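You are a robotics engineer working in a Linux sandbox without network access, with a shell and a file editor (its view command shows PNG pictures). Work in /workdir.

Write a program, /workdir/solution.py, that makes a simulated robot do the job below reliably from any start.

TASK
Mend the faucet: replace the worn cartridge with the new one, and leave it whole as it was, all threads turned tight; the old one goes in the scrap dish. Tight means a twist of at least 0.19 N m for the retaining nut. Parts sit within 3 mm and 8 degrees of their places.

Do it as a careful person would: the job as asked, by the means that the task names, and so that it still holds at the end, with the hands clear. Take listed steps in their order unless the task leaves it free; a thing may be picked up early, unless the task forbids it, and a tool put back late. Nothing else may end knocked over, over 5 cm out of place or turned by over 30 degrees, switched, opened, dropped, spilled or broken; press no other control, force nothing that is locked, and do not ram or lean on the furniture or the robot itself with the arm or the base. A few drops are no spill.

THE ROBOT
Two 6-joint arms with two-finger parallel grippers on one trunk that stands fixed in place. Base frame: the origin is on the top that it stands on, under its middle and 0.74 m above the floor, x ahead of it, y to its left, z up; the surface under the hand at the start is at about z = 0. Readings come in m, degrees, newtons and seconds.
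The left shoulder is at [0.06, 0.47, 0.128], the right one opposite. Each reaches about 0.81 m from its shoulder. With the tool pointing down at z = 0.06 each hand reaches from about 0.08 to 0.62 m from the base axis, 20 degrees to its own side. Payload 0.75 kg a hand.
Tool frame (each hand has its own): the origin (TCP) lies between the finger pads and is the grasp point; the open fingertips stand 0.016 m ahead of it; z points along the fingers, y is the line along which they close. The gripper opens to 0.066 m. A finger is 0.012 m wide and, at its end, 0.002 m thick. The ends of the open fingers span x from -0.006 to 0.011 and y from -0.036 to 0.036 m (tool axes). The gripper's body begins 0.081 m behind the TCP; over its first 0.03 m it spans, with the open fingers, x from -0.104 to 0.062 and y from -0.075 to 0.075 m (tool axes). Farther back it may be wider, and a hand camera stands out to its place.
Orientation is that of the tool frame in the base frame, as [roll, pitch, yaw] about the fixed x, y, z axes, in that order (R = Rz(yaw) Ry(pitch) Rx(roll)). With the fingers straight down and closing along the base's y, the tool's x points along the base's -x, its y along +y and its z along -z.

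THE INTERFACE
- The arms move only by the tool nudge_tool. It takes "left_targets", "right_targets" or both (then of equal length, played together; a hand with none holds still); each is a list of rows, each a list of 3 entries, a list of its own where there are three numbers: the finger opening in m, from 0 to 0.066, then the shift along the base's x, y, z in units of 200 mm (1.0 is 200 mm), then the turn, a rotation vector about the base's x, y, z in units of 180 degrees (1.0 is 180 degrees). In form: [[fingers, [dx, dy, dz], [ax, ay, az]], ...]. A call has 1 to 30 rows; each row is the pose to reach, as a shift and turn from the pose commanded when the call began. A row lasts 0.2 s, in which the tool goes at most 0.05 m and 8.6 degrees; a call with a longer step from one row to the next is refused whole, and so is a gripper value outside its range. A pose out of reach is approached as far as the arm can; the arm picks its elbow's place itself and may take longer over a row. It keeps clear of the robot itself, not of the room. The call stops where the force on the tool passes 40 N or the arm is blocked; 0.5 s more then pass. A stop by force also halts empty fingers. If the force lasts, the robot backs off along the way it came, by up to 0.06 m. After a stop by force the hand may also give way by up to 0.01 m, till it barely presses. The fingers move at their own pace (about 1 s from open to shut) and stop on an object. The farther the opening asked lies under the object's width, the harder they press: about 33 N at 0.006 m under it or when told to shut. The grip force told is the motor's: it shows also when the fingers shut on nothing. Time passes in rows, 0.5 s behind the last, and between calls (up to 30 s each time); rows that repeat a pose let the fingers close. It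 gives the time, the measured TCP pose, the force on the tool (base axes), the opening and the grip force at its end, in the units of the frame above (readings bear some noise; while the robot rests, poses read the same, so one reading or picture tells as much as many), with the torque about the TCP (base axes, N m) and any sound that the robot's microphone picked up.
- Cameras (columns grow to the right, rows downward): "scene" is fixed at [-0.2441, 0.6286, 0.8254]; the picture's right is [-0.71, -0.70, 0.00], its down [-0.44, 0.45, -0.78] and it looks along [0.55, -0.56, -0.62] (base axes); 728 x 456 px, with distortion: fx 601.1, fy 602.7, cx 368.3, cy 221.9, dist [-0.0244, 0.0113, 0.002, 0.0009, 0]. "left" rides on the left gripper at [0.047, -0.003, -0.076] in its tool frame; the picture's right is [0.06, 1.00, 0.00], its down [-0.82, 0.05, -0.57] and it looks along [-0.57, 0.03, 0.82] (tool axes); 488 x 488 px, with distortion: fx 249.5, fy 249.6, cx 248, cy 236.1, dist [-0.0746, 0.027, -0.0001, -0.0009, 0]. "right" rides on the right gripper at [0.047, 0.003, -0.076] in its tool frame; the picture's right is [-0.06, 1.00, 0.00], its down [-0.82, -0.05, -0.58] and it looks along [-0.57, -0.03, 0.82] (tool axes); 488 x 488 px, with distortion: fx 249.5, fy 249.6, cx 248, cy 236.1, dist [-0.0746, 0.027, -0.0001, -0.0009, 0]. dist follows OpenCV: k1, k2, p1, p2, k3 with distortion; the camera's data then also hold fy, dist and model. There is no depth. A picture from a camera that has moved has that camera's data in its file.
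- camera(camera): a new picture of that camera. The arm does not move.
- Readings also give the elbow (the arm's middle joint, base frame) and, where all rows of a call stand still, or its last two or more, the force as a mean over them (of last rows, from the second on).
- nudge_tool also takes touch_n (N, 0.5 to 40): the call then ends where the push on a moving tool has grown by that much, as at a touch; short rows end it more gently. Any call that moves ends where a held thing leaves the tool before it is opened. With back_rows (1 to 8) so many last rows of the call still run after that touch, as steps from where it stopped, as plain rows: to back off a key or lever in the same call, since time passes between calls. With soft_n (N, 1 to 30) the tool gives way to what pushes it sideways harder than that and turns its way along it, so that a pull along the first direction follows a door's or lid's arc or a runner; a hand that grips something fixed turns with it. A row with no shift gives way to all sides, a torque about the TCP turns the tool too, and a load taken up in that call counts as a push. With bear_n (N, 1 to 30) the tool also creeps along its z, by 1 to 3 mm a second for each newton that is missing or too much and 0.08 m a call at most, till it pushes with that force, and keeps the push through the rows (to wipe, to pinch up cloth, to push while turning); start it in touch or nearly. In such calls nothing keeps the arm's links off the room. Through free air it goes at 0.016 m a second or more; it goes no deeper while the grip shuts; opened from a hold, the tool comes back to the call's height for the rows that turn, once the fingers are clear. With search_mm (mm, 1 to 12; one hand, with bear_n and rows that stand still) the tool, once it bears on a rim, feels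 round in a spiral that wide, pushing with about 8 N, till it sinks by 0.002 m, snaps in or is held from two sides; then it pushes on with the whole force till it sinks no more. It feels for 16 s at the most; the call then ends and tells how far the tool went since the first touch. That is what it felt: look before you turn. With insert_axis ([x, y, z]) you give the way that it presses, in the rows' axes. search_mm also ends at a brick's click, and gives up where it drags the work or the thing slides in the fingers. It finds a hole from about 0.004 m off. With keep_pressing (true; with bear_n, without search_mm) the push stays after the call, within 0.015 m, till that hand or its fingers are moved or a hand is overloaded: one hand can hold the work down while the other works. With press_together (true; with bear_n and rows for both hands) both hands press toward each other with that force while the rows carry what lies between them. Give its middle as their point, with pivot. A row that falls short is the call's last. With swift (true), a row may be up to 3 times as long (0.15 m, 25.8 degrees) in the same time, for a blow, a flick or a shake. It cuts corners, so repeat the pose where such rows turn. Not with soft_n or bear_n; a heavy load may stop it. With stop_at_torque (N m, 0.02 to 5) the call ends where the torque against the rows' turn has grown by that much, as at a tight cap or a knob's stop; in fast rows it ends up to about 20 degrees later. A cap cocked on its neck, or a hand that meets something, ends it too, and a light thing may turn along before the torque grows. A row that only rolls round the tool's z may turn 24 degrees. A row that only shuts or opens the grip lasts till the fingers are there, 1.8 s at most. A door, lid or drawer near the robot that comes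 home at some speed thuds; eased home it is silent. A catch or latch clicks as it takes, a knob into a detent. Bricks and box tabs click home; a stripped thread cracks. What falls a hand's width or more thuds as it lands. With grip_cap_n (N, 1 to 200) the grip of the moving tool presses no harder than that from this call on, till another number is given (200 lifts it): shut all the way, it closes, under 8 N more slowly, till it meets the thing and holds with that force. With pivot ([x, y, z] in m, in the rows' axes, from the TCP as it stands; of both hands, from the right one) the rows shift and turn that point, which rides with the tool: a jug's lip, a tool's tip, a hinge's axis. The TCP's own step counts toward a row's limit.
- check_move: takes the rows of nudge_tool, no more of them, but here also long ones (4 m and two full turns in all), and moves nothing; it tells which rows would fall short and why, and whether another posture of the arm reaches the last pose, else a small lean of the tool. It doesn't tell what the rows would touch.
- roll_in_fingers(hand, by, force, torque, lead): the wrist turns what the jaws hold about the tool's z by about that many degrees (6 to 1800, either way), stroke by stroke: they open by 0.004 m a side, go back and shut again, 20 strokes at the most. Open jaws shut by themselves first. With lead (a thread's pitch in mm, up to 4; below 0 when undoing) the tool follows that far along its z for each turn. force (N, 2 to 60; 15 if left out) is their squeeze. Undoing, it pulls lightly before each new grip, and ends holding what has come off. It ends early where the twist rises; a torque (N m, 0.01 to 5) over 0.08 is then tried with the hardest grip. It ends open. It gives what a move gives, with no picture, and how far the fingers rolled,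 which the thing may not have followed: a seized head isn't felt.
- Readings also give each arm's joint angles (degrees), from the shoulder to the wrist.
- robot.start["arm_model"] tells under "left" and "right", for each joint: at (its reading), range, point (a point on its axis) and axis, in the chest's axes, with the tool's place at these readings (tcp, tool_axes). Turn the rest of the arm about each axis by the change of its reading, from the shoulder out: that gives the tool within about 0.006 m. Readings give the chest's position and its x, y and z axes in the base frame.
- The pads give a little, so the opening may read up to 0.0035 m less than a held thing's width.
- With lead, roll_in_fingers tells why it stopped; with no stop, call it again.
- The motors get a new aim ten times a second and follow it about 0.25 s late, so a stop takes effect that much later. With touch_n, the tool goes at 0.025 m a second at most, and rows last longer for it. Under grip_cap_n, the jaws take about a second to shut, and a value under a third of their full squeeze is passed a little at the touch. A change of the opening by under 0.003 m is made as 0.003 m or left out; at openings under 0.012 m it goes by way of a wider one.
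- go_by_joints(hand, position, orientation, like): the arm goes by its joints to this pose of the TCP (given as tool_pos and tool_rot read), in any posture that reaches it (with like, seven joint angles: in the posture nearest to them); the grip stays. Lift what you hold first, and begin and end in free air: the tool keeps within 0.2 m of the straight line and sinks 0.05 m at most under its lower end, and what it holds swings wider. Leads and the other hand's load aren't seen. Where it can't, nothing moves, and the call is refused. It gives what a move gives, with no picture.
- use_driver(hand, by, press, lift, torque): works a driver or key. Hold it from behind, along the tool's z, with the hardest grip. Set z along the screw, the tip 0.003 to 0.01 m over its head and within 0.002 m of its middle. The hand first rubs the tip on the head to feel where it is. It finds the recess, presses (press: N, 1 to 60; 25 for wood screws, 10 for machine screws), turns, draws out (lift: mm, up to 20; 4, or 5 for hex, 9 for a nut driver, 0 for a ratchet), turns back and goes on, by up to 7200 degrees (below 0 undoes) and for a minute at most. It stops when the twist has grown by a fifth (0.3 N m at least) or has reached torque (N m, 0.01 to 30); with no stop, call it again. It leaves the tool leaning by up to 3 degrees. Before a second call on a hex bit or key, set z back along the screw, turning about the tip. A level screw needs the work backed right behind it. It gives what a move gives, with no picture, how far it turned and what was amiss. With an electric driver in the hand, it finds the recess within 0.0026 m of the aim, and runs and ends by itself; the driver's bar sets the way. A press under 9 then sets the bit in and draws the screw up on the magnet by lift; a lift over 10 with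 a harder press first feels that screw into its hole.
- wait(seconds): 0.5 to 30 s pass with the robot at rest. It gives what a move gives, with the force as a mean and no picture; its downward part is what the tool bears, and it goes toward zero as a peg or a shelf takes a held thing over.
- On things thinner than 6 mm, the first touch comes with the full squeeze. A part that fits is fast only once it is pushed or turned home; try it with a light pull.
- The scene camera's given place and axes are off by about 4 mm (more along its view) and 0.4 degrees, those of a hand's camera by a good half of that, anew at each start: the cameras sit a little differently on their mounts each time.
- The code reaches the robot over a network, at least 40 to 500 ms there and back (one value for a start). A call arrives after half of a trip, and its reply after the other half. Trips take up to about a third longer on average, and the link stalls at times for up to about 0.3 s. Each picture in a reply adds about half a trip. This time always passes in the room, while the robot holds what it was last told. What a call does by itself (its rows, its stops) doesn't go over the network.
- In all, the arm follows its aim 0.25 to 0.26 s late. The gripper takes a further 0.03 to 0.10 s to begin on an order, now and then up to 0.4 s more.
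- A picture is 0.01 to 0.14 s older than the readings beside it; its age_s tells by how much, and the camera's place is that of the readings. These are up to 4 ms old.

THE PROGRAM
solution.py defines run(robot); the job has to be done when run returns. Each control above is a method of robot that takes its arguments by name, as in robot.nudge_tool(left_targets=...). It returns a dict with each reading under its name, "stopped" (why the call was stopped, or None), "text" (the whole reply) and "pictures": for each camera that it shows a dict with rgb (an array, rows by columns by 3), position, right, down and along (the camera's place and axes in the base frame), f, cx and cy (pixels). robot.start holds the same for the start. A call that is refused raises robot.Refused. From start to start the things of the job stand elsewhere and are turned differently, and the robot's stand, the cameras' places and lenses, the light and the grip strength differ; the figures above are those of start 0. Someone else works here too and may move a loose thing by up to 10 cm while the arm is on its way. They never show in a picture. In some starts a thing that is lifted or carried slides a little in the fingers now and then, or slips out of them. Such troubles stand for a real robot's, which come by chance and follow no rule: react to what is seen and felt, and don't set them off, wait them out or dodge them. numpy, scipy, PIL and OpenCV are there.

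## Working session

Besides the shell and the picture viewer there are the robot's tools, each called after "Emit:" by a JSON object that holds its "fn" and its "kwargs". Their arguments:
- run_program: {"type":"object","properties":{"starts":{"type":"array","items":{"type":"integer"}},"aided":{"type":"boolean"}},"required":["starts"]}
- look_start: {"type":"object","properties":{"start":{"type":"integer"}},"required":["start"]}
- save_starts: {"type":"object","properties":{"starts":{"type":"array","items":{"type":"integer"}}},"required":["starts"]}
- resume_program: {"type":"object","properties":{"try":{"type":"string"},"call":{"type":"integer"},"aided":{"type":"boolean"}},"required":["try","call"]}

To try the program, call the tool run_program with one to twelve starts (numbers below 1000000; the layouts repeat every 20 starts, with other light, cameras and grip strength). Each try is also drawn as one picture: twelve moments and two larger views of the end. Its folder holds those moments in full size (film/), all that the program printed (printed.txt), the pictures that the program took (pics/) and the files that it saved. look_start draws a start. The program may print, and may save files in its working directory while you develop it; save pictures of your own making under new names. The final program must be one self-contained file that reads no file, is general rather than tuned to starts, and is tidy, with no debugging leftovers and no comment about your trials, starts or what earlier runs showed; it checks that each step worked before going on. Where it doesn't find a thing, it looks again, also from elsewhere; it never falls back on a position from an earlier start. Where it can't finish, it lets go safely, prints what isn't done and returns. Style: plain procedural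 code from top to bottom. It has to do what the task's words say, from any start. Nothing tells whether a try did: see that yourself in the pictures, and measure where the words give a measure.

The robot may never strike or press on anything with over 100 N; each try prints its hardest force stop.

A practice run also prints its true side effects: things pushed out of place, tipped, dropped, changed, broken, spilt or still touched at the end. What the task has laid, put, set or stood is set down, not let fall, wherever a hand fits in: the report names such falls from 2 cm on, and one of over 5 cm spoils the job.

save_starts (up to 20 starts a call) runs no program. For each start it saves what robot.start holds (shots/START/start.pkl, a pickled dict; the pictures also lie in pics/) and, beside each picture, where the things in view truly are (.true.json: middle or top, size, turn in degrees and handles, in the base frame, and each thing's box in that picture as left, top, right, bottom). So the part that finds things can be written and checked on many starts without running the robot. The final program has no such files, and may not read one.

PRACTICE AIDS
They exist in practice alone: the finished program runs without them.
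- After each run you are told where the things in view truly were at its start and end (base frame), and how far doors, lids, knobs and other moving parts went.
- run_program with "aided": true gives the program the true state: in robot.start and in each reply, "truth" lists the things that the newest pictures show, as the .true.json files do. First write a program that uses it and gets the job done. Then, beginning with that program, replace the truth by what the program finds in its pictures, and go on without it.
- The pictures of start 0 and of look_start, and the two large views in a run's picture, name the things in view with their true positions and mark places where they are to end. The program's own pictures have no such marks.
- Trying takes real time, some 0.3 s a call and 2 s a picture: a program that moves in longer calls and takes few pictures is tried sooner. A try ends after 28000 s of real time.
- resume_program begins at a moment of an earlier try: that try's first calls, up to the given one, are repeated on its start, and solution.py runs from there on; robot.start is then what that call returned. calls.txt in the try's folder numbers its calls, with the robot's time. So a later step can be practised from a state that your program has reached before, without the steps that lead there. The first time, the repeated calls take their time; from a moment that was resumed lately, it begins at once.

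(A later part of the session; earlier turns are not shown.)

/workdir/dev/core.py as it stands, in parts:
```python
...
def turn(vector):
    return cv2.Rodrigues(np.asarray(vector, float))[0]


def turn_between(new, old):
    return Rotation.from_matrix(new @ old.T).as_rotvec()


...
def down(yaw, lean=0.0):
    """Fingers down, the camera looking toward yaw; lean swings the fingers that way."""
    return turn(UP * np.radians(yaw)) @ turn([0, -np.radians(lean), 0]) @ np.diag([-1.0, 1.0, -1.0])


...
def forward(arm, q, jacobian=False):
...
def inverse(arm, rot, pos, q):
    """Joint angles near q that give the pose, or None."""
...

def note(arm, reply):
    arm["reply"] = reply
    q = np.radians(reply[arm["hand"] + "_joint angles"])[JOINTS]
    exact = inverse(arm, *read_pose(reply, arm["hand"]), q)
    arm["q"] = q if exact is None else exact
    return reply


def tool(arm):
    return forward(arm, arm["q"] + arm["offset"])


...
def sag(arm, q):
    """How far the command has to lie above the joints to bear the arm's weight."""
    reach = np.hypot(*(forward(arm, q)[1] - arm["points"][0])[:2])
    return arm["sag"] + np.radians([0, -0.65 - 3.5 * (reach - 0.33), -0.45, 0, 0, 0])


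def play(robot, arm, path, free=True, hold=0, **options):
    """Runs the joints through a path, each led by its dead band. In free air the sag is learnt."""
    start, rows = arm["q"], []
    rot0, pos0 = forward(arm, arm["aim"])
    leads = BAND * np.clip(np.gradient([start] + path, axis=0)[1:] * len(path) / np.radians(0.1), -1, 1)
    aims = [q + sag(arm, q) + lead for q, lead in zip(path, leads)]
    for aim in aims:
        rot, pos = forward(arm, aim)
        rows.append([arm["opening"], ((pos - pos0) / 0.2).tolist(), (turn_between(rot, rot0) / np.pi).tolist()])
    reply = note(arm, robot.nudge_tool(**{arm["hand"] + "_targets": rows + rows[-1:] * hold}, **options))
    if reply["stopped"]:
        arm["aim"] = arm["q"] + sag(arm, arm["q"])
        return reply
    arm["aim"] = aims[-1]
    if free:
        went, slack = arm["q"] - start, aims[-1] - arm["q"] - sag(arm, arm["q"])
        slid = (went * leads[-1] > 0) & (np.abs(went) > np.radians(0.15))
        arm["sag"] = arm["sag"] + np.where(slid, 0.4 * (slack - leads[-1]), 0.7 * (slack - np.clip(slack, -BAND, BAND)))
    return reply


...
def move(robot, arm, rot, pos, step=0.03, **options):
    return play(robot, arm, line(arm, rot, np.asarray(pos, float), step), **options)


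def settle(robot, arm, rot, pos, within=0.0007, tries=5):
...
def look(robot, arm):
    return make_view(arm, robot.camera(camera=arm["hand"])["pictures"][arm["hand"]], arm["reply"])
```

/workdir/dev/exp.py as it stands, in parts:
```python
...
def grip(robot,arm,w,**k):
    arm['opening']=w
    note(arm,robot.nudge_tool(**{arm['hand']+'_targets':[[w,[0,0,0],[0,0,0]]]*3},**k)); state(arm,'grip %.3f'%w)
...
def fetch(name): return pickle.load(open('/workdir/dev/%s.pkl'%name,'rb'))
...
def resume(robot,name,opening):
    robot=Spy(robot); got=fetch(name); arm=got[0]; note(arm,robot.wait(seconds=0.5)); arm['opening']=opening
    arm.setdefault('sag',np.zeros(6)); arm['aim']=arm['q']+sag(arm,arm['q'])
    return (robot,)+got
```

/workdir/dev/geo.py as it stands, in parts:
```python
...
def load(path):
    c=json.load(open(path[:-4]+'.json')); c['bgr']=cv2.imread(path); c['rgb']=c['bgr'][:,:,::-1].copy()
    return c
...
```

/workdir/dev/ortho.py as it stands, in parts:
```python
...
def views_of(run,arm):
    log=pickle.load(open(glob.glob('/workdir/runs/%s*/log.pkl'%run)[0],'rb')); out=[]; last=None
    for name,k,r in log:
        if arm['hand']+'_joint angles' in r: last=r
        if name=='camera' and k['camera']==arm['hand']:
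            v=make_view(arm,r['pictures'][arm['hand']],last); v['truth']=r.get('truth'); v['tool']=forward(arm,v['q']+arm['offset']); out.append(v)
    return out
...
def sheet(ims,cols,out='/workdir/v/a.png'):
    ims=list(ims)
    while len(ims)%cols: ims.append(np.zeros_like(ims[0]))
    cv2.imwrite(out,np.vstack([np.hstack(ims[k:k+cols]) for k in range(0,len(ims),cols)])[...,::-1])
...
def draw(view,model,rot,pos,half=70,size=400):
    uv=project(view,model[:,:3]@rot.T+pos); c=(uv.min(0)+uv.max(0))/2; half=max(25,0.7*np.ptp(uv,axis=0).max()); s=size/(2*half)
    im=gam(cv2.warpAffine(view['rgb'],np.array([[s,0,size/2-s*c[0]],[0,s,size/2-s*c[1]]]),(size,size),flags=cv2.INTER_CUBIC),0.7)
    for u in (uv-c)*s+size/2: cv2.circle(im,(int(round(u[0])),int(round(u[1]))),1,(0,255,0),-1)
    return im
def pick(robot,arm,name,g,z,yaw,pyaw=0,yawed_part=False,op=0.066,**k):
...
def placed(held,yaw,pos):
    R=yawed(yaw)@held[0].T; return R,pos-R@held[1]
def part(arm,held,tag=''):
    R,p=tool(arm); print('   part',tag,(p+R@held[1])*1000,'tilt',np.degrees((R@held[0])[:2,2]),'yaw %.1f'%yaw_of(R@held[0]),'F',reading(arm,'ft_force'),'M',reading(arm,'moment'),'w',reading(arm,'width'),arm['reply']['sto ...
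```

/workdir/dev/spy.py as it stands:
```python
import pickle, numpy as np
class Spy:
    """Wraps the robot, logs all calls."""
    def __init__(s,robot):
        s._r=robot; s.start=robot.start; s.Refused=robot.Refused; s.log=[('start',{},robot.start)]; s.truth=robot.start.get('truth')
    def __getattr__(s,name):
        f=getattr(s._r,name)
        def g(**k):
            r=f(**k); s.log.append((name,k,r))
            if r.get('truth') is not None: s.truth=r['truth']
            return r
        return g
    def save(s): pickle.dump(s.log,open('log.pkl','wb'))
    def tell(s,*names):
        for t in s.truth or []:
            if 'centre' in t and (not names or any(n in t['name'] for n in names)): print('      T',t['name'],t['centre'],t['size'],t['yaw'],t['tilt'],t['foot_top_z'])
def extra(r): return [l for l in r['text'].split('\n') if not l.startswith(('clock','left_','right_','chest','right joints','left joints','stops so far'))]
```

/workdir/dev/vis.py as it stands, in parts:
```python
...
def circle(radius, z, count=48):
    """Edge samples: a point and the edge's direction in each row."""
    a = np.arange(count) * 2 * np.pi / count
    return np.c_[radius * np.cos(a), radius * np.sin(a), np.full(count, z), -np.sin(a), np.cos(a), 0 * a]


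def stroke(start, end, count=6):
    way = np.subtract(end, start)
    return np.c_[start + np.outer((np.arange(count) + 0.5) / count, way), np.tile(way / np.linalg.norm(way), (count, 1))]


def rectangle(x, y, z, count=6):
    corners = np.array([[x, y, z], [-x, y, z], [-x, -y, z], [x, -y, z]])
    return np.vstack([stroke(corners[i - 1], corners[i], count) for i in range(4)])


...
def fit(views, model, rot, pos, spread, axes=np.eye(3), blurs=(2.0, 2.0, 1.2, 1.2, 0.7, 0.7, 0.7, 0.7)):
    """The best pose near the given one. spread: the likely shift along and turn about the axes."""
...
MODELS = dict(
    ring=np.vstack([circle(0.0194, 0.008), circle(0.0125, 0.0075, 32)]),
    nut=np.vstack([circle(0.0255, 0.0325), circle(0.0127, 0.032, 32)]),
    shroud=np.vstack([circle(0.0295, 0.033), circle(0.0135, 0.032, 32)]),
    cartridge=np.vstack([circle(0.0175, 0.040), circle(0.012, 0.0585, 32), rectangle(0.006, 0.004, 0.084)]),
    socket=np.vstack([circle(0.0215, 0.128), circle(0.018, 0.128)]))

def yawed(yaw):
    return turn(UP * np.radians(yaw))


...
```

View /workdir/v/a.png

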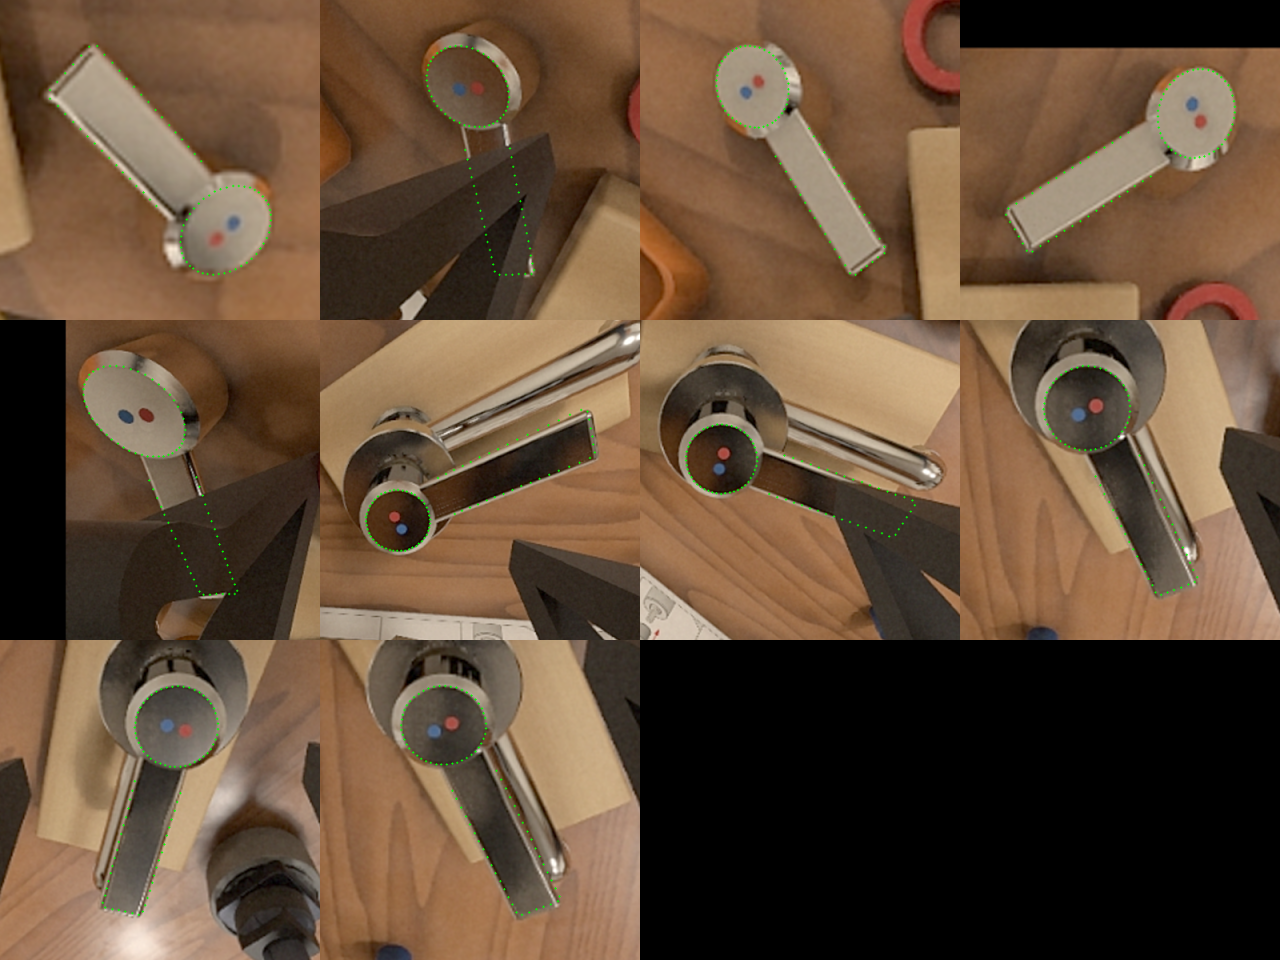

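```bash
cd /workdir; python3 - <<'E'
s=open('dev/vis.py').read()
s=s.replace("    socket=np","""    handle=np.vstack([circle(0.013, 0.028), circle(0.0158, 0.0245, 16), stroke([-0.0725, 0.008, 0.0358], [-0.0725, -0.008, 0.0358])]
                     + [stroke([-0.02, side * 0.008, 0.0268], [-0.0725, side * 0.008, 0.0358], 14) for side in (1, -1)]
                     + [circle(0.002, 0.0282, 8) + [0, side * 0.00295, 0, 0, 0, 0] for side in (1, -1)]),
    socket=np""")
open('dev/vis.py','w').write(s)
E
cat > solution.py <<'E'
import sys; sys.path.insert(0,'/workdir/dev')
from ortho import *
def run(robot):
    robot,arm,c,held=resume(robot,'s1',0.0); T=arm['table']; fy=-62
    grip(robot,arm,0.066); move(robot,arm,down(119),c+[0,0,0.22]); look(robot,arm)
    held=pick(robot,arm,'shroud',[0.31,-0.189,0],0.024,60,-120)
    move(robot,arm,*placed(held,fy,c+[0,0,0.21])); move(robot,arm,*placed(held,fy,c+[0,0,0.17]),step=0.01); print(settle(robot,arm,*placed(held,fy,c+[0,0,0.17]))); part(arm,held); look(robot,arm); robot.tell('shroud')
    for z in (0.155,0.145,0.135,0.127,0.123):
        move(robot,arm,*placed(held,fy,c+[0,0,z]),step=0.002,free=False); part(arm,held,z)
    grip(robot,arm,0.066); look(robot,arm); robot.tell('shroud'); R,p=tool(arm); move(robot,arm,R,p+[0,0,0.07]); look(robot,arm); robot.tell('shroud')
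    held=pick(robot,arm,'handle',[0.2,-0.231,0],0.021,60,-120,True,0.055)
    move(robot,arm,*placed(held,fy,c+[0,0,0.215])); move(robot,arm,*placed(held,fy,c+[0,0,0.195]),step=0.01); print(settle(robot,arm,*placed(held,fy,c+[0,0,0.195]))); part(arm,held); look(robot,arm); robot.tell('handle')
    for z in (0.185,0.178,0.172,0.168,0.164,0.160,0.156):
        move(robot,arm,*placed(held,fy,c+[0,0,z]),step=0.002,free=False); part(arm,held,z); look(robot,arm); robot.tell('handle')
    move(robot,arm,*placed(held,fy,c+[0,0,0.171]),step=0.004,free=False); part(arm,held,z)
    move(robot,arm,*placed(held,fy,c+[0,0,0.174]),step=0.004,free=False); part(arm,held,z)
    grip(robot,arm,0.066); R,p=tool(arm); move(robot,arm,R,p+[0,0,0.05]); look(robot,arm); robot.tell()
    robot.save()
E
```

```text
(no output)
```

Emit:
{"fn": "resume_program", "kwargs": {"try": "018_start0", "call": 463, "aided": true}}

```text
start 0: the program ran to its end; ended at 942 s after 56 calls; force stops 0; side effects: none; picture: runs/020_start0/film.png
truly, at the start (base frame, m): faucet body middle [0.183, -0.034, 0.065], turned -61.0 degrees; new cartridge middle [0.241, 0.24, 0.042], turned -70.0 degrees; chrome shroud middle [0.207, -0.078, 0.143], turned -61.0 degrees; faucet handle middle [0.193, -0.053, 0.189], turned -61.0 degrees; scrap dish top [0.297, -0.31, 0.004], turned -111.0 degrees; scrap dish middle [0.297, -0.31, 0.014], turned -111.0 degrees
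truly, at the end (base frame, m): faucet body middle [0.182, -0.035, 0.065], turned -61.0 degrees; pressure ring middle [0.146, -0.173, 0.004], turned -130.0 degrees; chrome shroud middle [0.207, -0.078, 0.143], turned -71.0 degrees; faucet handle middle [0.192, -0.054, 0.19], turned -60.0 degrees; worn cartridge middle [0.3, -0.308, 0.046], turned -123.0 degrees; scrap dish top [0.297, -0.31, 0.004], turned -111.0 degrees; faucet leaflet middle [0.505, -0.005, 0.133], turned -93.0 degrees; scrap dish middle [0.297, -0.31, 0.014], turned -111.0 degrees
[0.7, 5.3, 3.2] M [-0.1, 0.02, -0.09] w 0.0278 None []
      T faucet handle [0.193, -0.054, 0.203] [0.09, 0.032, 0.039] -62.0 1 [0.183, 0.223]
   part 0.178 [216.77 -83.6  179.72] tilt [-0.08 -0.06] yaw -62.0 F [0.1, 3.4, 3.3] M [-0.12, 0.03, -0.1] w 0.0278 None []
      T faucet handle [0.193, -0.053, 0.197] [0.09, 0.032, 0.039] -62.0 1 [0.177, 0.217]
   part 0.172 [216.55 -84.64 174.72] tilt [-0.02  0.07] yaw -62.0 F [1.2, 4.3, 2.3] M [-0.12, 0.1, -0.09] w 0.0278 None []
      T faucet handle [0.193, -0.054, 0.192] [0.09, 0.032, 0.039] -62.0 1 [0.172, 0.212]
   part 0.168 [216.31 -83.67 171.89] tilt [ 0.06 -0.12] yaw -62.0 F [1.0, 3.7, 7.9] M [-0.16, -0.03, -0.06] w 0.0278 None []
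      T faucet handle [0.193, -0.053, 0.19] [0.09, 0.032, 0.039] -62.0 1 [0.17, 0.209]
   part 0.164 [216.44 -83.47 171.69] tilt [-0.04 -0.38] yaw -62.0 F [0.5, 4.5, 13.6] M [-0.22, 0.1, -0.05] w 0.0278 None []
      T faucet handle [0.193, -0.053, 0.19] [0.09, 0.032, 0.039] -62.0 0 [0.17, 0.209]
   part 0.16 [216.46 -83.3  171.64] tilt [-0.39 -1.08] yaw -61.9 F [-0.9, 0.7, 16.8] M [-0.29, 0.07, -0.01] w 0.0278 None []
      T faucet handle [0.193, -0.053, 0.19] [0.09, 0.032, 0.039] -62.0 0 [0.17, 0.209]
   part 0.156 [216.4  -83.15 171.46] tilt [-0.55 -1.49] yaw -62.1 F [-0.5, -3.3, 17.0] M [-0.26, 0.05, 0.13] w 0.0278 None []
      T faucet handle [0.193, -0.053, 0.189] [0.09, 0.032, 0.039] -62.0 1 [0.17, 0.209]
   part 0.156 [216.05 -84.04 172.91] tilt [-0.03 -0.16] yaw -61.9 F [-3.7, -9.0, -4.8] M [0.08, -0.09, -0.13] w 0.0278 None []
   part 0.156 [216.53 -84.08 175.51] tilt [0.03 0.2 ] yaw -61.9 F [-3.7, -8.8, -5.5] M [0.16, 0.02, 0.14] w 0.0278 None []
grip 0.066 p [216.39 -83.22 196.12] tilt [ 0.19 -0.28] yaw 117.0 F [-2.5, -8.4, -4.4] M [0.11, 0.04, 0.09] w 0.0658 0.0 None 940.0 []
      T faucet body [0.182, -0.035, 0.065] [0.24, 0.13, 0.129] -61.0 0 [0.0, 0.129]
      T new cartridge [0.206, -0.079, 0.147] [0.035, 0.042, 0.084] -62.0 0 [0.105, 0.189]
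      T pressure ring [0.146, -0.173, 0.004] [0.039, 0.039, 0.008] -130.0 0 [0.0, 0.008]
      T chrome shroud [0.207, -0.078, 0.143] [0.059, 0.059, 0.034] -71.0 0 [0.126, 0.16]
      T retaining nut [0.206, -0.079, 0.14] [0.051, 0.051, 0.033] 111.0 0 [0.123, 0.156]
      T faucet handle [0.192, -0.054, 0.19] [0.09, 0.032, 0.039] -60.0 0 [0.17, 0.209]
      T faucet leaflet [0.505, -0.005, 0.133] [0.42, 0.193, 0.265] -93.0 0 [0.0, 0.265]
      T scrap dish [0.297, -0.31, 0.014] [0.13, 0.11, 0.028] -111.0 0 [0.0, 0.028]
```

```bash
cd /workdir; head -32 runs/020_start0/printed.txt | cut -c1-170
```

```text
grip 0.066 p [218.63 -84.34 151.6 ] tilt [0.35 0.09] yaw -176.6 F [0.7, 1.0, -0.6] M [0.08, -0.04, -0.05] w 0.0656 0.1 None 853.9 []
shroud [ 310.16 -189.8     1.34] -119.99999999999999 1.1909121642263654
at p [ 310.95 -190.02   24.7 ] tilt [0.17 0.1 ] yaw 60.1 F [-0.6, -1.7, -1.1] M [0.12, -0.03, -0.08] w 0.0656 0.1 None 867.3 []
grip 0.000 p [ 310.87 -190.13   24.8 ] tilt [0.12 0.01] yaw 60.2 F [1.7, 1.5, 0.7] M [-0.09, 0.15, 0.03] w 0.0572 32.5 None 869.6 []
held [ 311.09 -189.99    1.34] -119.99999999999999 1.1718604396738992
in hand [-0.2  -0.08 23.46]
after lift [-1.88  0.01 23.8 ] [-0.19 -0.24 -0.  ] 1.1519009461564647
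True
   part  [216.42 -84.64 171.96] tilt [-0.09  0.13] yaw -62.2 F [0.2, 1.9, 2.9] M [-0.05, 0.02, -0.07] w 0.0572 None []
      T chrome shroud [0.207, -0.079, 0.187] [0.059, 0.059, 0.034] -71.0 0 [0.17, 0.204]
   part 0.155 [217.01 -83.95 156.95] tilt [-0.13  0.  ] yaw -61.9 F [0.0, 1.5, 2.4] M [-0.1, -0.05, -0.07] w 0.0572 None []
   part 0.145 [216.88 -83.8  147.44] tilt [-0.11  0.21] yaw -62.0 F [-0.2, 1.8, 3.8] M [-0.06, 0.05, 0.1] w 0.0572 None []
   part 0.135 [216.36 -83.1  136.89] tilt [0.08 0.3 ] yaw -61.8 F [0.0, 0.8, 3.0] M [-0.12, 0.03, -0.12] w 0.0572 None []
   part 0.127 [216.85 -83.28 130.69] tilt [-0.    0.03] yaw -61.8 F [1.0, 4.9, 2.5] M [-0.13, 0.06, 0.06] w 0.0572 None []
   part 0.123 [216.84 -83.55 127.99] tilt [0.01 0.24] yaw -62.0 F [0.9, 0.6, 10.2] M [-0.06, -0.01, 0.13] w 0.0572 None []
grip 0.066 p [217.11 -83.09 147.75] tilt [0.13 0.13] yaw 118.2 F [1.1, 3.5, 3.9] M [-0.07, 0.06, 0.11] w 0.066 0.1 None 892.5 []
      T chrome shroud [0.207, -0.078, 0.143] [0.059, 0.059, 0.034] -71.0 0 [0.126, 0.16]
      T chrome shroud [0.207, -0.078, 0.143] [0.059, 0.059, 0.034] -71.0 0 [0.126, 0.16]
handle [ 199.59 -231.33    1.34] -120.75809402877478 1.265946793586868
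at p [ 200.47 -230.93   21.16] tilt [ 0.05 -0.23] yaw 59.4 F [2.0, 1.7, -4.4] M [0.12, 0.01, 0.07] w 0.055 0.0 None 904.6 []
grip 0.000 p [ 200.47 -230.76   21.34] tilt [-0.03 -0.17] yaw 59.3 F [-0.3, 2.2, 0.2] M [-0.07, 0.0, -0.02] w 0.0278 33.2 None 906.7 []
held [ 200.34 -231.48    1.34] -119.74840595566667 1.1688398088150034
in hand [ 0.63 -0.24 20.  ]
after lift [-0.02  0.44 20.26] [-1.35 -1.02 -0.1 ] 1.2394233332610216
True
   part  [216.14 -84.17 197.02] tilt [-0.03  0.06] yaw -62.2 F [-1.4, 1.9, 2.9] M [-0.08, 0.04, -0.12] w 0.0278 None []
      T faucet handle [0.192, -0.054, 0.214] [0.09, 0.032, 0.039] -62.0 1 [0.194, 0.234]
   part 0.185 [216.25 -84.36 185.82] tilt [-0.03  0.07] yaw -62.0 F [0.7, 5.3, 3.2] M [-0.1, 0.02, -0.09] w 0.0278 None []
      T faucet handle [0.193, -0.054, 0.203] [0.09, 0.032, 0.039] -62.0 1 [0.183, 0.223]
   part 0.178 [216.77 -83.6  179.72] tilt [-0.08 -0.06] yaw -62.0 F [0.1, 3.4, 3.3] M [-0.12, 0.03, -0.1] w 0.0278 None []
      T faucet handle [0.193, -0.053, 0.197] [0.09, 0.032, 0.039] -62.0 1 [0.177, 0.217]
   part 0.172 [216.55 -84.64 174.72] tilt [-0.02  0.07] yaw -62.0 F [1.2, 4.3, 2.3] M [-0.12, 0.1, -0.09] w 0.0278 None []
```

```bash
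cd /workdir; cat > /tmp/a.py <<'E'
import sys,time; sys.path.insert(0,'/workdir/dev')
from ortho import *
arm,c,_=fetch('s1'); arm['sag']=np.zeros(6)
for run in ('020','016','018'):
    log=pickle.load(open(glob.glob('/workdir/runs/%s*/log.pkl'%run)[0],'rb')); D=[];Tq=[];Q=[]
    note(arm,log[1][2]); R,p=forward(arm,arm['q']+sag(arm,arm['q']))
    for name,k,r in log[2:]:
        if name!='nudge_tool': continue
        if r['stopped']: break
        row=k['right_targets'][-1]; p=p+0.2*np.array(row[1]); R=turn(np.pi*np.array(row[2]))@R
        note(arm,r); aim=inverse(arm,R,p,arm['q']); J=forward(arm,arm['q'],True)[2]
        D.append(np.degrees(aim-arm['q']-sag(arm,arm['q']))); Tq.append(-J.T@np.r_[r['right_ft_force'],r['right_moment']])
    D=np.array(D);Tq=np.array(Tq); print(run,len(D))
    for j in range(6):
        a=np.polyfit(Tq[:,j],D[:,j],1); print(j,'deg/Nm %.3f off %.2f  res %.2f  range tq %.2f..%.2f'%(a[0],a[1],np.std(D[:,j]-np.polyval(a,Tq[:,j])),Tq[:,j].min(),Tq[:,j].max()))
    if run=='020': print(np.c_[D,Tq][-12:])
E
python3 /tmp/a.py
```

```text
020 36
0 deg/Nm 0.351 off -0.16  res 0.19  range tq -0.70..0.32
1 deg/Nm 0.164 off 0.44  res 0.39  range tq -2.29..6.99
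2 deg/Nm 0.223 off -0.63  res 0.30  range tq -3.55..4.84
3 deg/Nm 0.181 off -0.42  res 0.13  range tq -0.44..0.16
4 deg/Nm -0.047 off 0.31  res 0.37  range tq -2.23..1.99
5 deg/Nm 2.267 off 0.83  res 0.26  range tq -0.13..0.15
[[-0.46  0.71 -0.28 -0.48  0.27  0.36 -0.7   1.    1.02 -0.44  0.16 -0.12]
 [-0.47  0.53 -0.53 -0.4   0.44  0.4  -0.4   0.82  1.92 -0.28  0.93 -0.1 ]
 [-0.38  0.68 -0.28 -0.4   0.39  0.52 -0.35  1.02  1.54 -0.26  0.52 -0.11]
 [-0.27  0.57 -0.26 -0.4   0.1   0.77 -0.06  0.51  1.5  -0.18  0.74 -0.1 ]
 [-0.19  0.81  0.   -0.55  0.01  0.75 -0.08  2.89  3.05 -0.1   0.62 -0.07]
 [-0.19  1.05  0.41 -0.68 -0.35  0.9  -0.4   5.11  4.78 -0.41  0.63 -0.06]
 [-0.21  1.68  0.28 -0.62 -0.07  0.96 -0.44  6.64  4.84 -0.36 -0.19 -0.03]
 [-0.34  2.07  0.46 -0.57 -0.22  0.73  0.15  6.99  4.18  0.03 -0.85  0.12]
 [-0.39  0.91 -1.42 -0.55  0.74  0.55 -0.01 -1.24 -3.45  0.09 -1.82 -0.12]
 [-0.39  0.6  -1.07 -0.46  0.34  0.96 -0.31 -1.49 -3.55 -0.04 -1.76  0.15]
 [-0.38  0.58 -0.92 -0.39  0.29  0.85  0.15 -1.14 -3.1   0.14 -1.65  0.1 ]
 [-0.1   0.99 -1.5  -0.44  0.78  0.62  0.11 -0.54 -3.22  0.08 -2.23  0.02]]
016 25
0 deg/Nm 0.373 off -0.08  res 0.18  range tq -0.64..0.72
1 deg/Nm 0.218 off 0.03  res 0.59  range tq -1.76..7.35
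2 deg/Nm 0.161 off 0.16  res 0.57  range tq -3.78..5.02
3 deg/Nm -0.093 off 0.11  res 0.13  range tq -0.33..0.36
4 deg/Nm -0.015 off -0.21  res 0.37  range tq -2.60..3.77
5 deg/Nm 2.983 off -0.03  res 0.15  range tq -0.15..0.14
018 2
0 deg/Nm 3.605 off -0.18  res 0.00  range tq 0.18..0.31
1 deg/Nm 1.129 off -0.66  res 0.00  range tq -0.12..0.92
2 deg/Nm -0.006 off 0.60  res 0.00  range tq 1.07..2.50
3 deg/Nm -3.624 off 0.65  res 0.00  range tq 0.12..0.20
4 deg/Nm 0.136 off -0.05  res 0.00  range tq 0.18..1.70
5 deg/Nm 19.586 off -2.04  res 0.00  range tq 0.09..0.14
```

```bash
cd /workdir; tail -19 runs/020_start0/calls.txt | tr '\n' ';'; python3 - <<'E'
s=open('dev/core.py').read()
s=s.replace("def play(robot, arm, path, free=True, hold=0, **options):","def play(robot, arm, path, free=True, hold=0, push=0, **options):")
s=s.replace("""    aims = [q + sag(arm, q) + lead for q, lead in zip(path, leads)]
""","""    pushes = np.linspace(arm.get("push", 0), push, len(path) + 1)[1:]
    give = -GIVE * forward(arm, start + arm["offset"], True)[2][2]
    aims = [q + sag(arm, q) + lead + give * force for q, lead, force in zip(path, leads, pushes)]
    arm["push"] = push
""")
s=s.replace("\n\n\ndef note(","\nGIVE = np.radians([0.3, 0.24, 0.24, 0, 0, 0])\n\n\ndef note(")
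open('dev/core.py','w').write(s)
E
cat > solution.py <<'E'
import sys; sys.path.insert(0,'/workdir/dev')
from ortho import *
def run(robot):
    robot,arm,c,held=resume(robot,'s1',0.0); T=arm['table']; fy=-62
    R,p=tool(arm); held=R.T@yawed(fy),np.array([0.0003,0,0.0203]); part(arm,held)
    move(robot,arm,*placed(held,fy,c+[0,0,0.170]),step=0.002,free=False); part(arm,held)
    q=arm['q']
    for F in (8,12,16,20,24,28,32):
        play(robot,arm,[q]*3,free=False,push=F,hold=2); part(arm,held,F); look(robot,arm); robot.tell('handle')
    for F in (0,-3,-6):
        play(robot,arm,[q]*5,free=False,push=F,hold=2); part(arm,held,F)
    play(robot,arm,[q]*3,free=False)
    grip(robot,arm,0.066); R,p=tool(arm); move(robot,arm,R,p+[0,0,0.05]); look(robot,arm); robot.tell('handle','body')
    robot.save()
E
```

```text
501 918.5 s nudge_tool;502 919.0 s camera;503 921.0 s nudge_tool;504 921.6 s camera;505 923.6 s nudge_tool;506 924.1 s camera;507 926.0 s nudge_tool;508 926.5 s camera;509 928.4 s nudge_tool;510 929.1 s camera;511 931.5 s nudge_tool;512 932.0 s camera;513 934.8 s nudge_tool;514 935.2 s camera;515 936.8 s nudge_tool;516 938.0 s nudge_tool;517 940.0 s nudge_tool;518 941.4 s nudge_tool;519 941.9 s camera;
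```

Emit:
{"fn": "resume_program", "kwargs": {"try": "020_start0", "call": 506, "aided": true}}

```text
start 0: the program ran to its end; ended at 960 s after 23 calls; force stops 0; side effects: none; picture: runs/021_start0/film.png
truly, at the start (base frame, m): faucet body middle [0.183, -0.034, 0.065], turned -61.0 degrees; new cartridge middle [0.241, 0.24, 0.042], turned -70.0 degrees; chrome shroud middle [0.207, -0.078, 0.143], turned -61.0 degrees; faucet handle middle [0.193, -0.053, 0.189], turned -61.0 degrees; scrap dish top [0.297, -0.31, 0.004], turned -111.0 degrees; scrap dish middle [0.297, -0.31, 0.014], turned -111.0 degrees
truly, at the end (base frame, m): faucet body middle [0.182, -0.035, 0.065], turned -61.0 degrees; pressure ring middle [0.146, -0.173, 0.004], turned -130.0 degrees; chrome shroud middle [0.207, -0.078, 0.143], turned -71.0 degrees; faucet handle middle [0.193, -0.054, 0.19], turned -62.0 degrees; worn cartridge middle [0.3, -0.308, 0.046], turned -123.0 degrees; scrap dish top [0.297, -0.31, 0.004], turned -111.0 degrees; scrap dish middle [0.297, -0.31, 0.014], turned -111.0 degrees; faucet leaflet middle [0.505, -0.005, 0.133], turned -93.0 degrees
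   part  [215.88 -84.34 174.02] tilt [-0. -0.] yaw -62.0 F [-0.2, 2.2, 2.1] M [-0.15, 0.0, -0.04] w 0.0278 None []
   part  [215.85 -84.16 171.3 ] tilt [0.1  0.05] yaw -61.9 F [-1.8, 0.0, 6.3] M [-0.07, 0.02, -0.08] w 0.0278 None []
   part 8 [215.93 -84.14 171.19] tilt [ 0.14 -0.04] yaw -61.9 F [-1.5, -0.7, 9.9] M [0.0, -0.17, -0.05] w 0.0278 None []
      T faucet handle [0.193, -0.054, 0.189] [0.09, 0.032, 0.039] -62.0 1 [0.17, 0.209]
   part 12 [215.95 -84.16 171.  ] tilt [0.1  0.05] yaw -61.9 F [0.4, 1.0, 16.1] M [-0.13, -0.03, -0.01] w 0.0278 None []
      T faucet handle [0.193, -0.054, 0.189] [0.09, 0.032, 0.039] -62.0 1 [0.17, 0.209]
   part 16 [215.7  -83.75 170.07] tilt [ 0.23 -0.  ] yaw -61.9 F [0.9, 3.6, 19.1] M [-0.08, -0.2, -0.05] w 0.0278 None ['heard: snap']
      T faucet handle [0.192, -0.054, 0.189] [0.09, 0.032, 0.039] -62.0 0 [0.169, 0.208]
   part 20 [215.61 -83.87 169.98] tilt [0.19 0.09] yaw -61.9 F [0.1, 2.0, 24.3] M [-0.16, -0.06, 0.0] w 0.0276 None []
      T faucet handle [0.192, -0.054, 0.189] [0.09, 0.032, 0.039] -62.0 0 [0.169, 0.208]
   part 24 [215.58 -83.9  169.76] tilt [0.28 0.13] yaw -61.9 F [-3.2, -6.5, 20.0] M [0.08, -0.21, -0.05] w 0.0276 None []
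      T faucet handle [0.192, -0.054, 0.189] [0.09, 0.032, 0.039] -62.0 0 [0.169, 0.208]
   part 28 [215.59 -83.92 169.57] tilt [0.24 0.22] yaw -61.9 F [-0.3, 1.8, 29.4] M [-0.17, -0.11, -0.05] w 0.0276 None []
      T faucet handle [0.192, -0.054, 0.189] [0.09, 0.032, 0.039] -62.0 0 [0.169, 0.208]
   part 32 [215.21 -84.1  159.47] tilt [0.48 1.41] yaw -61.7 F [0.5, 2.7, 23.3] M [0.06, -0.52, 0.18] w 0.0252 None []
      T faucet handle [0.192, -0.054, 0.189] [0.09, 0.032, 0.039] -62.0 0 [0.169, 0.208]
   part 0 [215.2  -84.08 159.46] tilt [0.52 1.32] yaw -61.7 F [1.0, 6.3, -6.4] M [0.04, -0.24, 0.1] w 0.0252 None []
   part -3 [215.2  -84.08 159.46] tilt [0.52 1.32] yaw -61.7 F [1.6, 5.4, -10.1] M [-0.03, -0.49, 0.04] w 0.0252 None []
   part -6 [215.2  -84.08 159.46] tilt [0.52 1.32] yaw -61.7 F [1.9, 7.4, -13.5] M [-0.01, -0.36, 0.09] w 0.0252 None []
grip 0.066 p [215.59 -84.1  186.58] tilt [-0.11 -0.85] yaw 117.2 F [-0.1, -2.3, -2.6] M [0.06, -0.01, 0.01] w 0.0656 0.1 None 957.6 []
      T faucet body [0.182, -0.035, 0.065] [0.24, 0.13, 0.129] -61.0 0 [0.0, 0.129]
      T faucet handle [0.193, -0.054, 0.19] [0.09, 0.032, 0.039] -62.0 0 [0.17, 0.209]
```

```bash
cd /workdir; python3 - <<'E'
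import pickle,sys
sys.path.insert(0,'dev')
from spy import *
log=pickle.load(open('runs/021_start0/log.pkl','rb'))
for n,k,r in log[-9:]: print(n,r.get('right_tool_pos'),r.get('right_ft_force'),[l for l in r['text'].split('\n') if 'heard' in l])
print(log[7][2].keys()); print(log[7][2]['text'])
E
grep -n "heard\|pop" runs/008_start0/printed.txt | cut -c1-200; grep -n -B4 "pop" runs/008_start0/printed.txt | cut -c1-200
```

```text
nudge_tool [0.2033, -0.0819, 0.1799] [0.5, 2.7, 23.3] []
camera None None []
nudge_tool [0.2033, -0.0819, 0.1799] [1.0, 6.3, -6.4] []
nudge_tool [0.2033, -0.0819, 0.1799] [1.6, 5.4, -10.1] []
nudge_tool [0.2033, -0.0819, 0.1799] [1.9, 7.4, -13.5] []
nudge_tool [0.2033, -0.0821, 0.1867] [0.1, 1.1, -0.9] ['heard: pop']
nudge_tool [0.2037, -0.0827, 0.1867] [-0.1, -2.3, -2.6] []
nudge_tool [0.2037, -0.0835, 0.2321] [-5.6, -10.3, -4.3] []
camera None None []
dict_keys(['stopped', 'text', 'clock', 'left_tool_pos', 'left_tool_rot', 'left_ft_force', 'left_mean force', 'left_moment', 'left_width', 'left_grip_force', 'left_joint angles', 'left_elbow', 'right_tool_pos', 'right_tool_rot', 'right_ft_force', 'right_mean force', 'right_moment', 'right_width', 'right_grip_force', 'right_joint angles', 'right_elbow', "right joints allow a turn about the tool's z of", 'chest position', 'chest axes', 'heard', 'stops so far', 'truth', 'pictures'])
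clock: 934.7
left_tool_pos: [0.3015, 0.3967, 0.2681]
left_tool_rot: [-178.7, -0.2, 161.8]
left_ft_force: [-1.0, -0.1, -1.1]
left_mean force: [-0.07, 0.02, 0.02]
left_moment: [-0.01, 0.0, 0.0]
left_width: 0.0596
left_grip_force: 0.0
left_joint angles: [15.9, -19.6, 0.0, 102.5, 1.3, 97.4, -2.1]
left_elbow: [0.0168, 0.482, 0.4309]
right_tool_pos: [0.2037, -0.082, 0.1905]
right_tool_rot: [177.3, 2.0, -66.4]
right_ft_force: [0.9, 3.6, 19.1]
right_mean force: [0.18, 3.82, 19.86]
right_moment: [-0.08, -0.2, -0.05]
right_width: 0.0278
right_grip_force: 33.3
right_joint angles: [68.1, 11.1, 0.0, 82.9, 3.3, 86.5, -45.8]
right_elbow: [0.1029, -0.3621, 0.4109]
right joints allow a turn about the tool's z of: [220.0, -130.0]
chest position: [0.0, -0.0002, 0.1279]
chest axes: [[1.0, 0.0, 0.0001], [0.0, 1.0, 0.0], [-0.0001, 0.0, 1.0]]
heard: snap
stops so far: 9, the hardest at 48 N
```

```bash
cd /workdir; cat > dev/lay.py <<'E'
import json,glob,pickle,numpy as np,cv2
def layout(s):
    T={}
    for f in glob.glob('/workdir/shots/%d/pics/*.true.json'%s):
        for t in json.load(open(f))['things']:
            if 'centre' in t: T[t['name']]=t
    return T
if __name__=='__main__':
    ims=[]
    for s in range(20):
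        T=layout(s); im=np.full((260,390,3),255,np.uint8); P=lambda x,y:(int(195-y*380),int(240-x*380))
        st=pickle.load(open('/workdir/shots/%d/start.pkl'%s,'rb'))
        for n,t in T.items():
            a=np.radians(t['yaw']); R=np.array([[np.cos(a),-np.sin(a)],[np.sin(a),np.cos(a)]]); c=np.array([[1,1],[1,-1],[-1,-1],[-1,1]])*np.array(t['size'][:2])/2@R.T+t['centre'][:2]
            cv2.polylines(im,[np.array([P(*q) for q in c])],True,(0,0,0))
        cv2.circle(im,P(0,0),19,(90,90,90),-1)
        for h,sg in (('right',-1),('left',1)):
            cv2.circle(im,P(0.06,0.47*sg),38,(90,90,90),-1); cv2.circle(im,P(*st[h+'_tool_pos'][:2]),4,(0,160,0),-1)
        cv2.circle(im,P(0.06,-0.47),int(0.57*380),(255,0,0),1); cv2.circle(im,P(0.06,0.47),int(0.69*380),(0,0,255),1)
        cv2.putText(im,str(s),(5,16),0,0.6,(255,0,0),2); cv2.rectangle(im,(0,0),(389,259),(200,200,200)); ims.append(im)
        l=T.get('faucet leaflet'); print(s,l and (l['centre'],l['size'],l['yaw']),T['faucet body']['size'],T.get('scrap dish',{}).get('size'),np.round(st['left_tool_pos'],2),np.round(st['right_tool_pos'],2),[n for n in T if n not in('faucet leaflet','faucet body','scrap dish','new cartridge','chrome shroud','faucet handle')])
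    cv2.imwrite('/workdir/v/a.png',np.vstack([np.hstack(ims[k:k+4]) for k in range(0,20,4)]))
E
python3 dev/lay.py
```

```text
0 None [0.24, 0.13, 0.129] [0.13, 0.11, 0.028] [0.4  0.47 0.28] [ 0.36 -0.44  0.28] []
1 None [0.24, 0.13, 0.129] [0.13, 0.11, 0.028] [0.3  0.47 0.32] [ 0.3  -0.36  0.35] ['worn cartridge']
2 None [0.24, 0.13, 0.129] [0.13, 0.11, 0.028] [0.3  0.47 0.32] [ 0.27 -0.39  0.33] ['worn cartridge']
3 ([0.6, -0.022, 0.133], [0.42, 0.193, 0.265], -91.0) [0.24, 0.13, 0.129] [0.13, 0.11, 0.028] [0.28 0.06 0.28] [ 0.3  -0.19  0.28] ['worn cartridge']
4 ([0.515, -0.004, 0.133], [0.42, 0.193, 0.265], -88.0) [0.24, 0.13, 0.129] [0.13, 0.11, 0.028] [0.29 0.04 0.28] [ 0.31 -0.18  0.28] ['worn cartridge']
5 ([0.49, -0.059, 0.133], [0.42, 0.193, 0.265], -95.0) [0.24, 0.13, 0.129] [0.13, 0.11, 0.028] [0.4  0.47 0.28] [ 0.3  -0.38  0.29] []
6 None [0.24, 0.13, 0.129] [0.13, 0.11, 0.028] [0.3  0.47 0.32] [ 0.31 -0.42  0.34] []
7 ([0.505, -0.026, 0.133], [0.42, 0.193, 0.265], -86.0) [0.24, 0.13, 0.129] [0.13, 0.11, 0.028] [0.4  0.47 0.28] [ 0.29 -0.21  0.28] ['worn cartridge']
8 ([0.483, 0.001, 0.133], [0.42, 0.193, 0.265], -80.0) [0.24, 0.13, 0.129] [0.13, 0.11, 0.028] [0.4  0.47 0.28] [ 0.32 -0.27  0.28] ['worn cartridge']
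9 None [0.24, 0.13, 0.129] [0.13, 0.11, 0.028] [0.4  0.47 0.28] [ 0.31 -0.47  0.28] ['worn cartridge']
10 ([0.485, -0.092, 0.133], [0.42, 0.193, 0.265], -97.0) [0.24, 0.13, 0.129] [0.13, 0.11, 0.028] [0.4  0.47 0.28] [ 0.25 -0.37  0.28] []
11 ([0.499, -0.075, 0.133], [0.42, 0.193, 0.265], -88.0) [0.24, 0.13, 0.129] [0.13, 0.11, 0.028] [0.3  0.47 0.32] [ 0.3  -0.37  0.34] ['worn cartridge']
12 None [0.24, 0.13, 0.129] [0.13, 0.11, 0.028] [0.4  0.47 0.3 ] [ 0.31 -0.36  0.31] ['worn cartridge']
13 ([0.496, -0.04, 0.133], [0.42, 0.193, 0.265], -93.0) [0.24, 0.13, 0.129] [0.13, 0.11, 0.028] [0.4  0.47 0.28] [ 0.29 -0.21  0.28] ['worn cartridge']
14 None [0.24, 0.13, 0.129] [0.13, 0.11, 0.028] [0.4  0.47 0.28] [ 0.36 -0.48  0.28] ['worn cartridge']
15 None [0.24, 0.13, 0.129] [0.13, 0.11, 0.028] [0.3  0.47 0.32] [ 0.33 -0.49  0.35] ['worn cartridge']
16 None [0.24, 0.13, 0.129] [0.13, 0.11, 0.028] [0.3  0.47 0.32] [ 0.28 -0.4   0.38] []
17 ([0.487, -0.018, 0.133], [0.42, 0.193, 0.265], -88.0) [0.24, 0.13, 0.129] [0.13, 0.11, 0.028] [0.27 0.1  0.28] [ 0.29 -0.2   0.32] []
18 ([0.448, -0.064, 0.133], [0.42, 0.193, 0.265], -90.0) [0.24, 0.13, 0.129] [0.13, 0.11, 0.028] [0.4  0.47 0.28] [ 0.34 -0.4   0.28] ['worn cartridge']
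19 None [0.24, 0.13, 0.129] [0.13, 0.11, 0.028] [0.4  0.47 0.28] [ 0.32 -0.43  0.28] ['worn cartridge']
```

View /workdir/v/a.png

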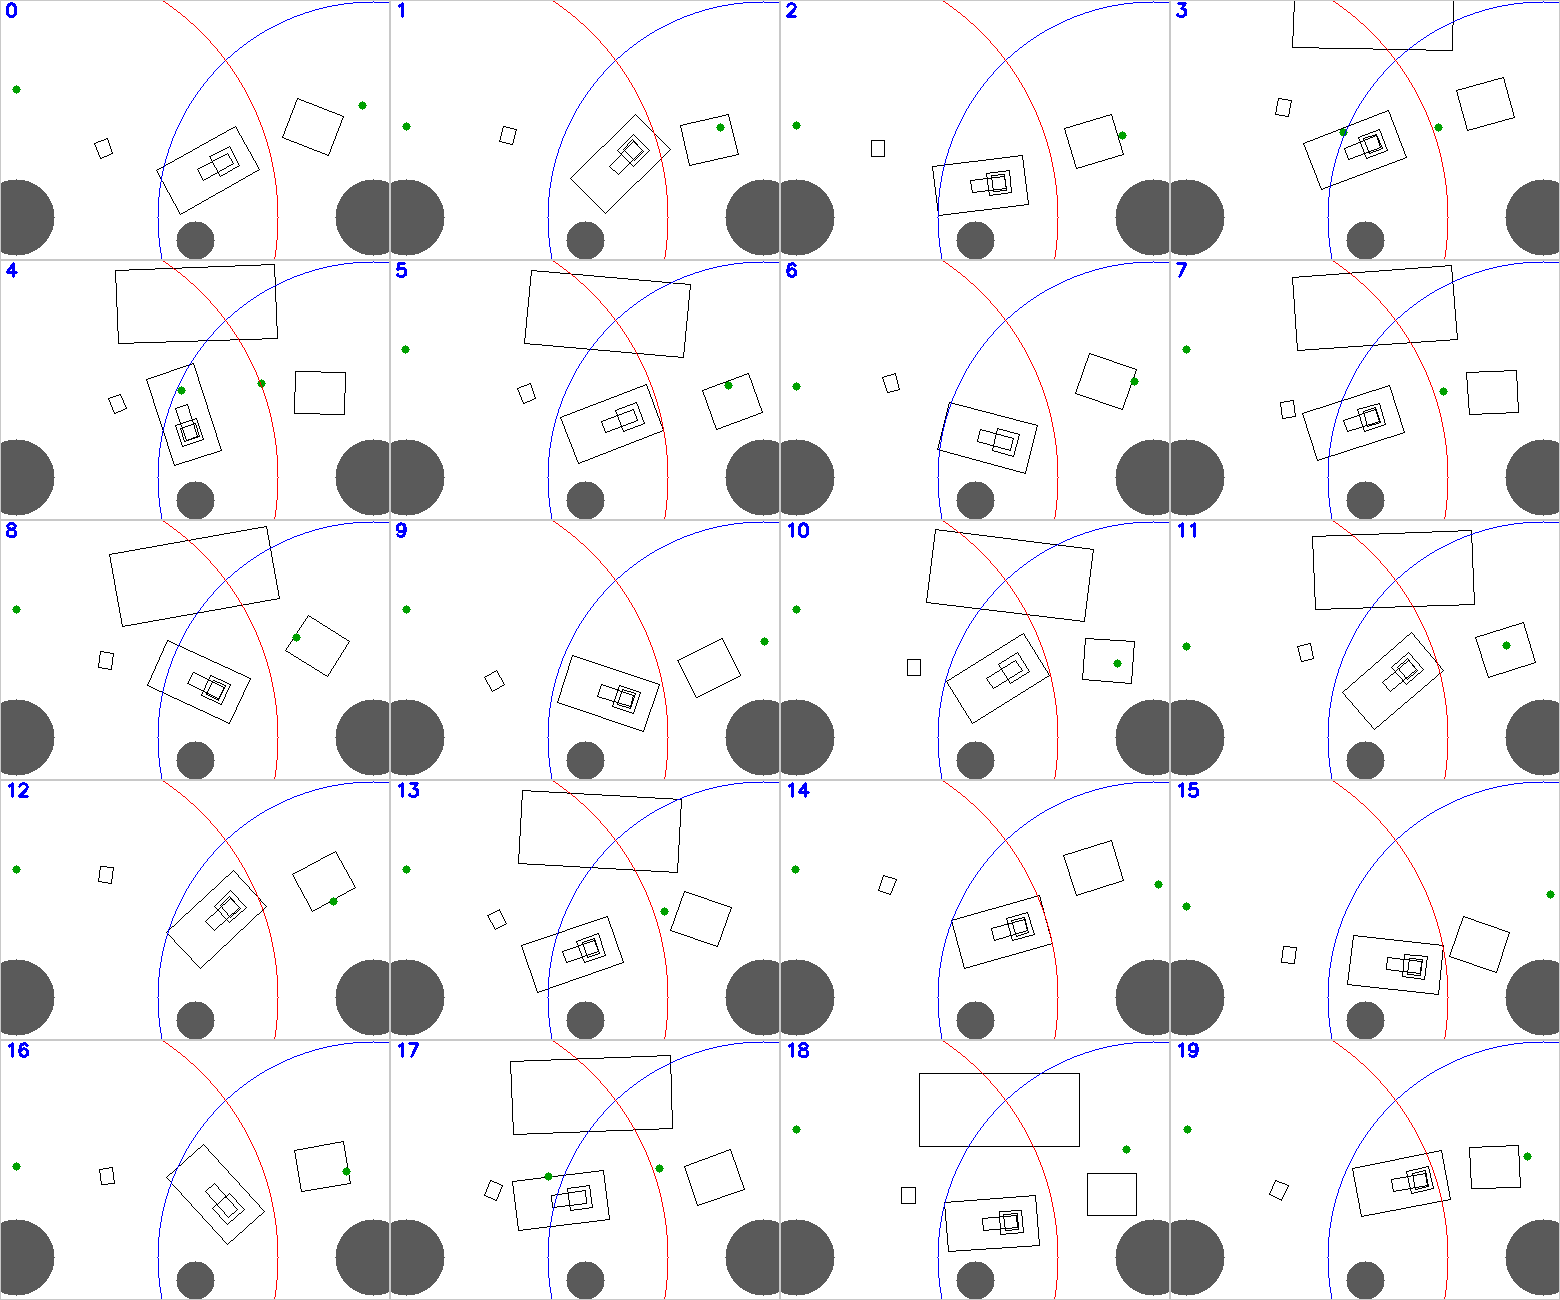

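```bash
cd /workdir; cat > /tmp/a.py <<'E'
import sys,time; sys.path.insert(0,'/workdir/dev')
from ortho import *
arm,c,_=fetch('s1'); A=views_of('020',arm); B=views_of('016',arm); C=views_of('012',arm); ims=[]
def show(v,name,z,yaw0=180,sp=[0.002,0.001,0.002,0.0,0.03,0.0]):
    R,p=v['tool']; pr=R@np.diag([1,-1,-1.]); pos=p+R@[0,0,z]
    for s in ([0.002,0.001,0,0,0,0],sp):
        r,g,sc=fit([v],MODELS[name],pr,pos,s,R); print(name,R.T@(g-p)*1000,np.degrees(turn_between(R.T@r,R.T@pr)),'%.2f'%sc,end=' | ')
    print(); ims.append(draw(v,MODELS[name],r,g))
for v in A[2:5]: show(v,'shroud',0.0235)
for v in A[8:11]: show(v,'handle',0.020)
for v in B[2:5]: show(v,'cartridge',0.079)
for v in B[-4:-1]: show(v,'nut',0.0235)
sheet(ims,4)
E
python3 /tmp/a.py
```

```text
shroud [-1.65  0.47 23.5 ] [0. 0. 0.] 1.16 | shroud [-2.3   0.52 24.26] [-0.   -0.56 -0.  ] 1.29 | 
shroud [-1.02  0.16 23.5 ] [0. 0. 0.] 0.99 | shroud [-2.47  0.53 24.63] [-0.   -0.71 -0.  ] 1.15 | 
shroud [-1.62  0.53 23.5 ] [0. 0. 0.] 0.99 | shroud [-1.76  0.53 23.98] [ 0.    0.19 -0.  ] 1.11 | 
handle [ 0.19  0.51 20.  ] [0. 0. 0.] 1.15 | handle [-0.34  0.47 19.96] [-0.   -1.13 -0.  ] 1.24 | 
handle [ 0.18  0.5  20.  ] [0. 0. 0.] 1.03 | handle [ 1.29  0.53 19.53] [ 0.    1.69 -0.  ] 1.09 | 
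handle [ 0.1   0.55 20.  ] [0. 0. 0.] 1.14 | handle [-0.48  0.54 19.87] [-0.   -1.22 -0.  ] 1.16 | 
cartridge [-0.06  0.83 79.  ] [0. 0. 0.] 0.51 | cartridge [-0.38  0.62 81.3 ] [0.   0.37 0.  ] 0.57 | 
cartridge [ 0.07  0.73 79.  ] [0. 0. 0.] 0.53 | cartridge [-0.3   0.51 81.03] [0.   0.32 0.  ] 0.63 | 
cartridge [-0.09  0.69 79.  ] [0. 0. 0.] 0.51 | cartridge [-0.96  0.48 79.39] [-0.   -0.95  0.  ] 0.59 | 
nut [-0.39  0.44 23.5 ] [0. 0. 0.] 1.44 | nut [-0.85  0.43 23.68] [-0.   -0.73  0.  ] 1.46 | 
nut [-0.24  0.45 23.5 ] [0. 0. 0.] 1.29 | nut [-0.81  0.43 23.81] [-0.   -0.74 -0.  ] 1.31 | 
nut [-0.31  0.48 23.5 ] [0. 0. 0.] 1.12 | nut [-1.43  0.52 24.25] [-0.   -1.41 -0.  ] 1.18 | 
```

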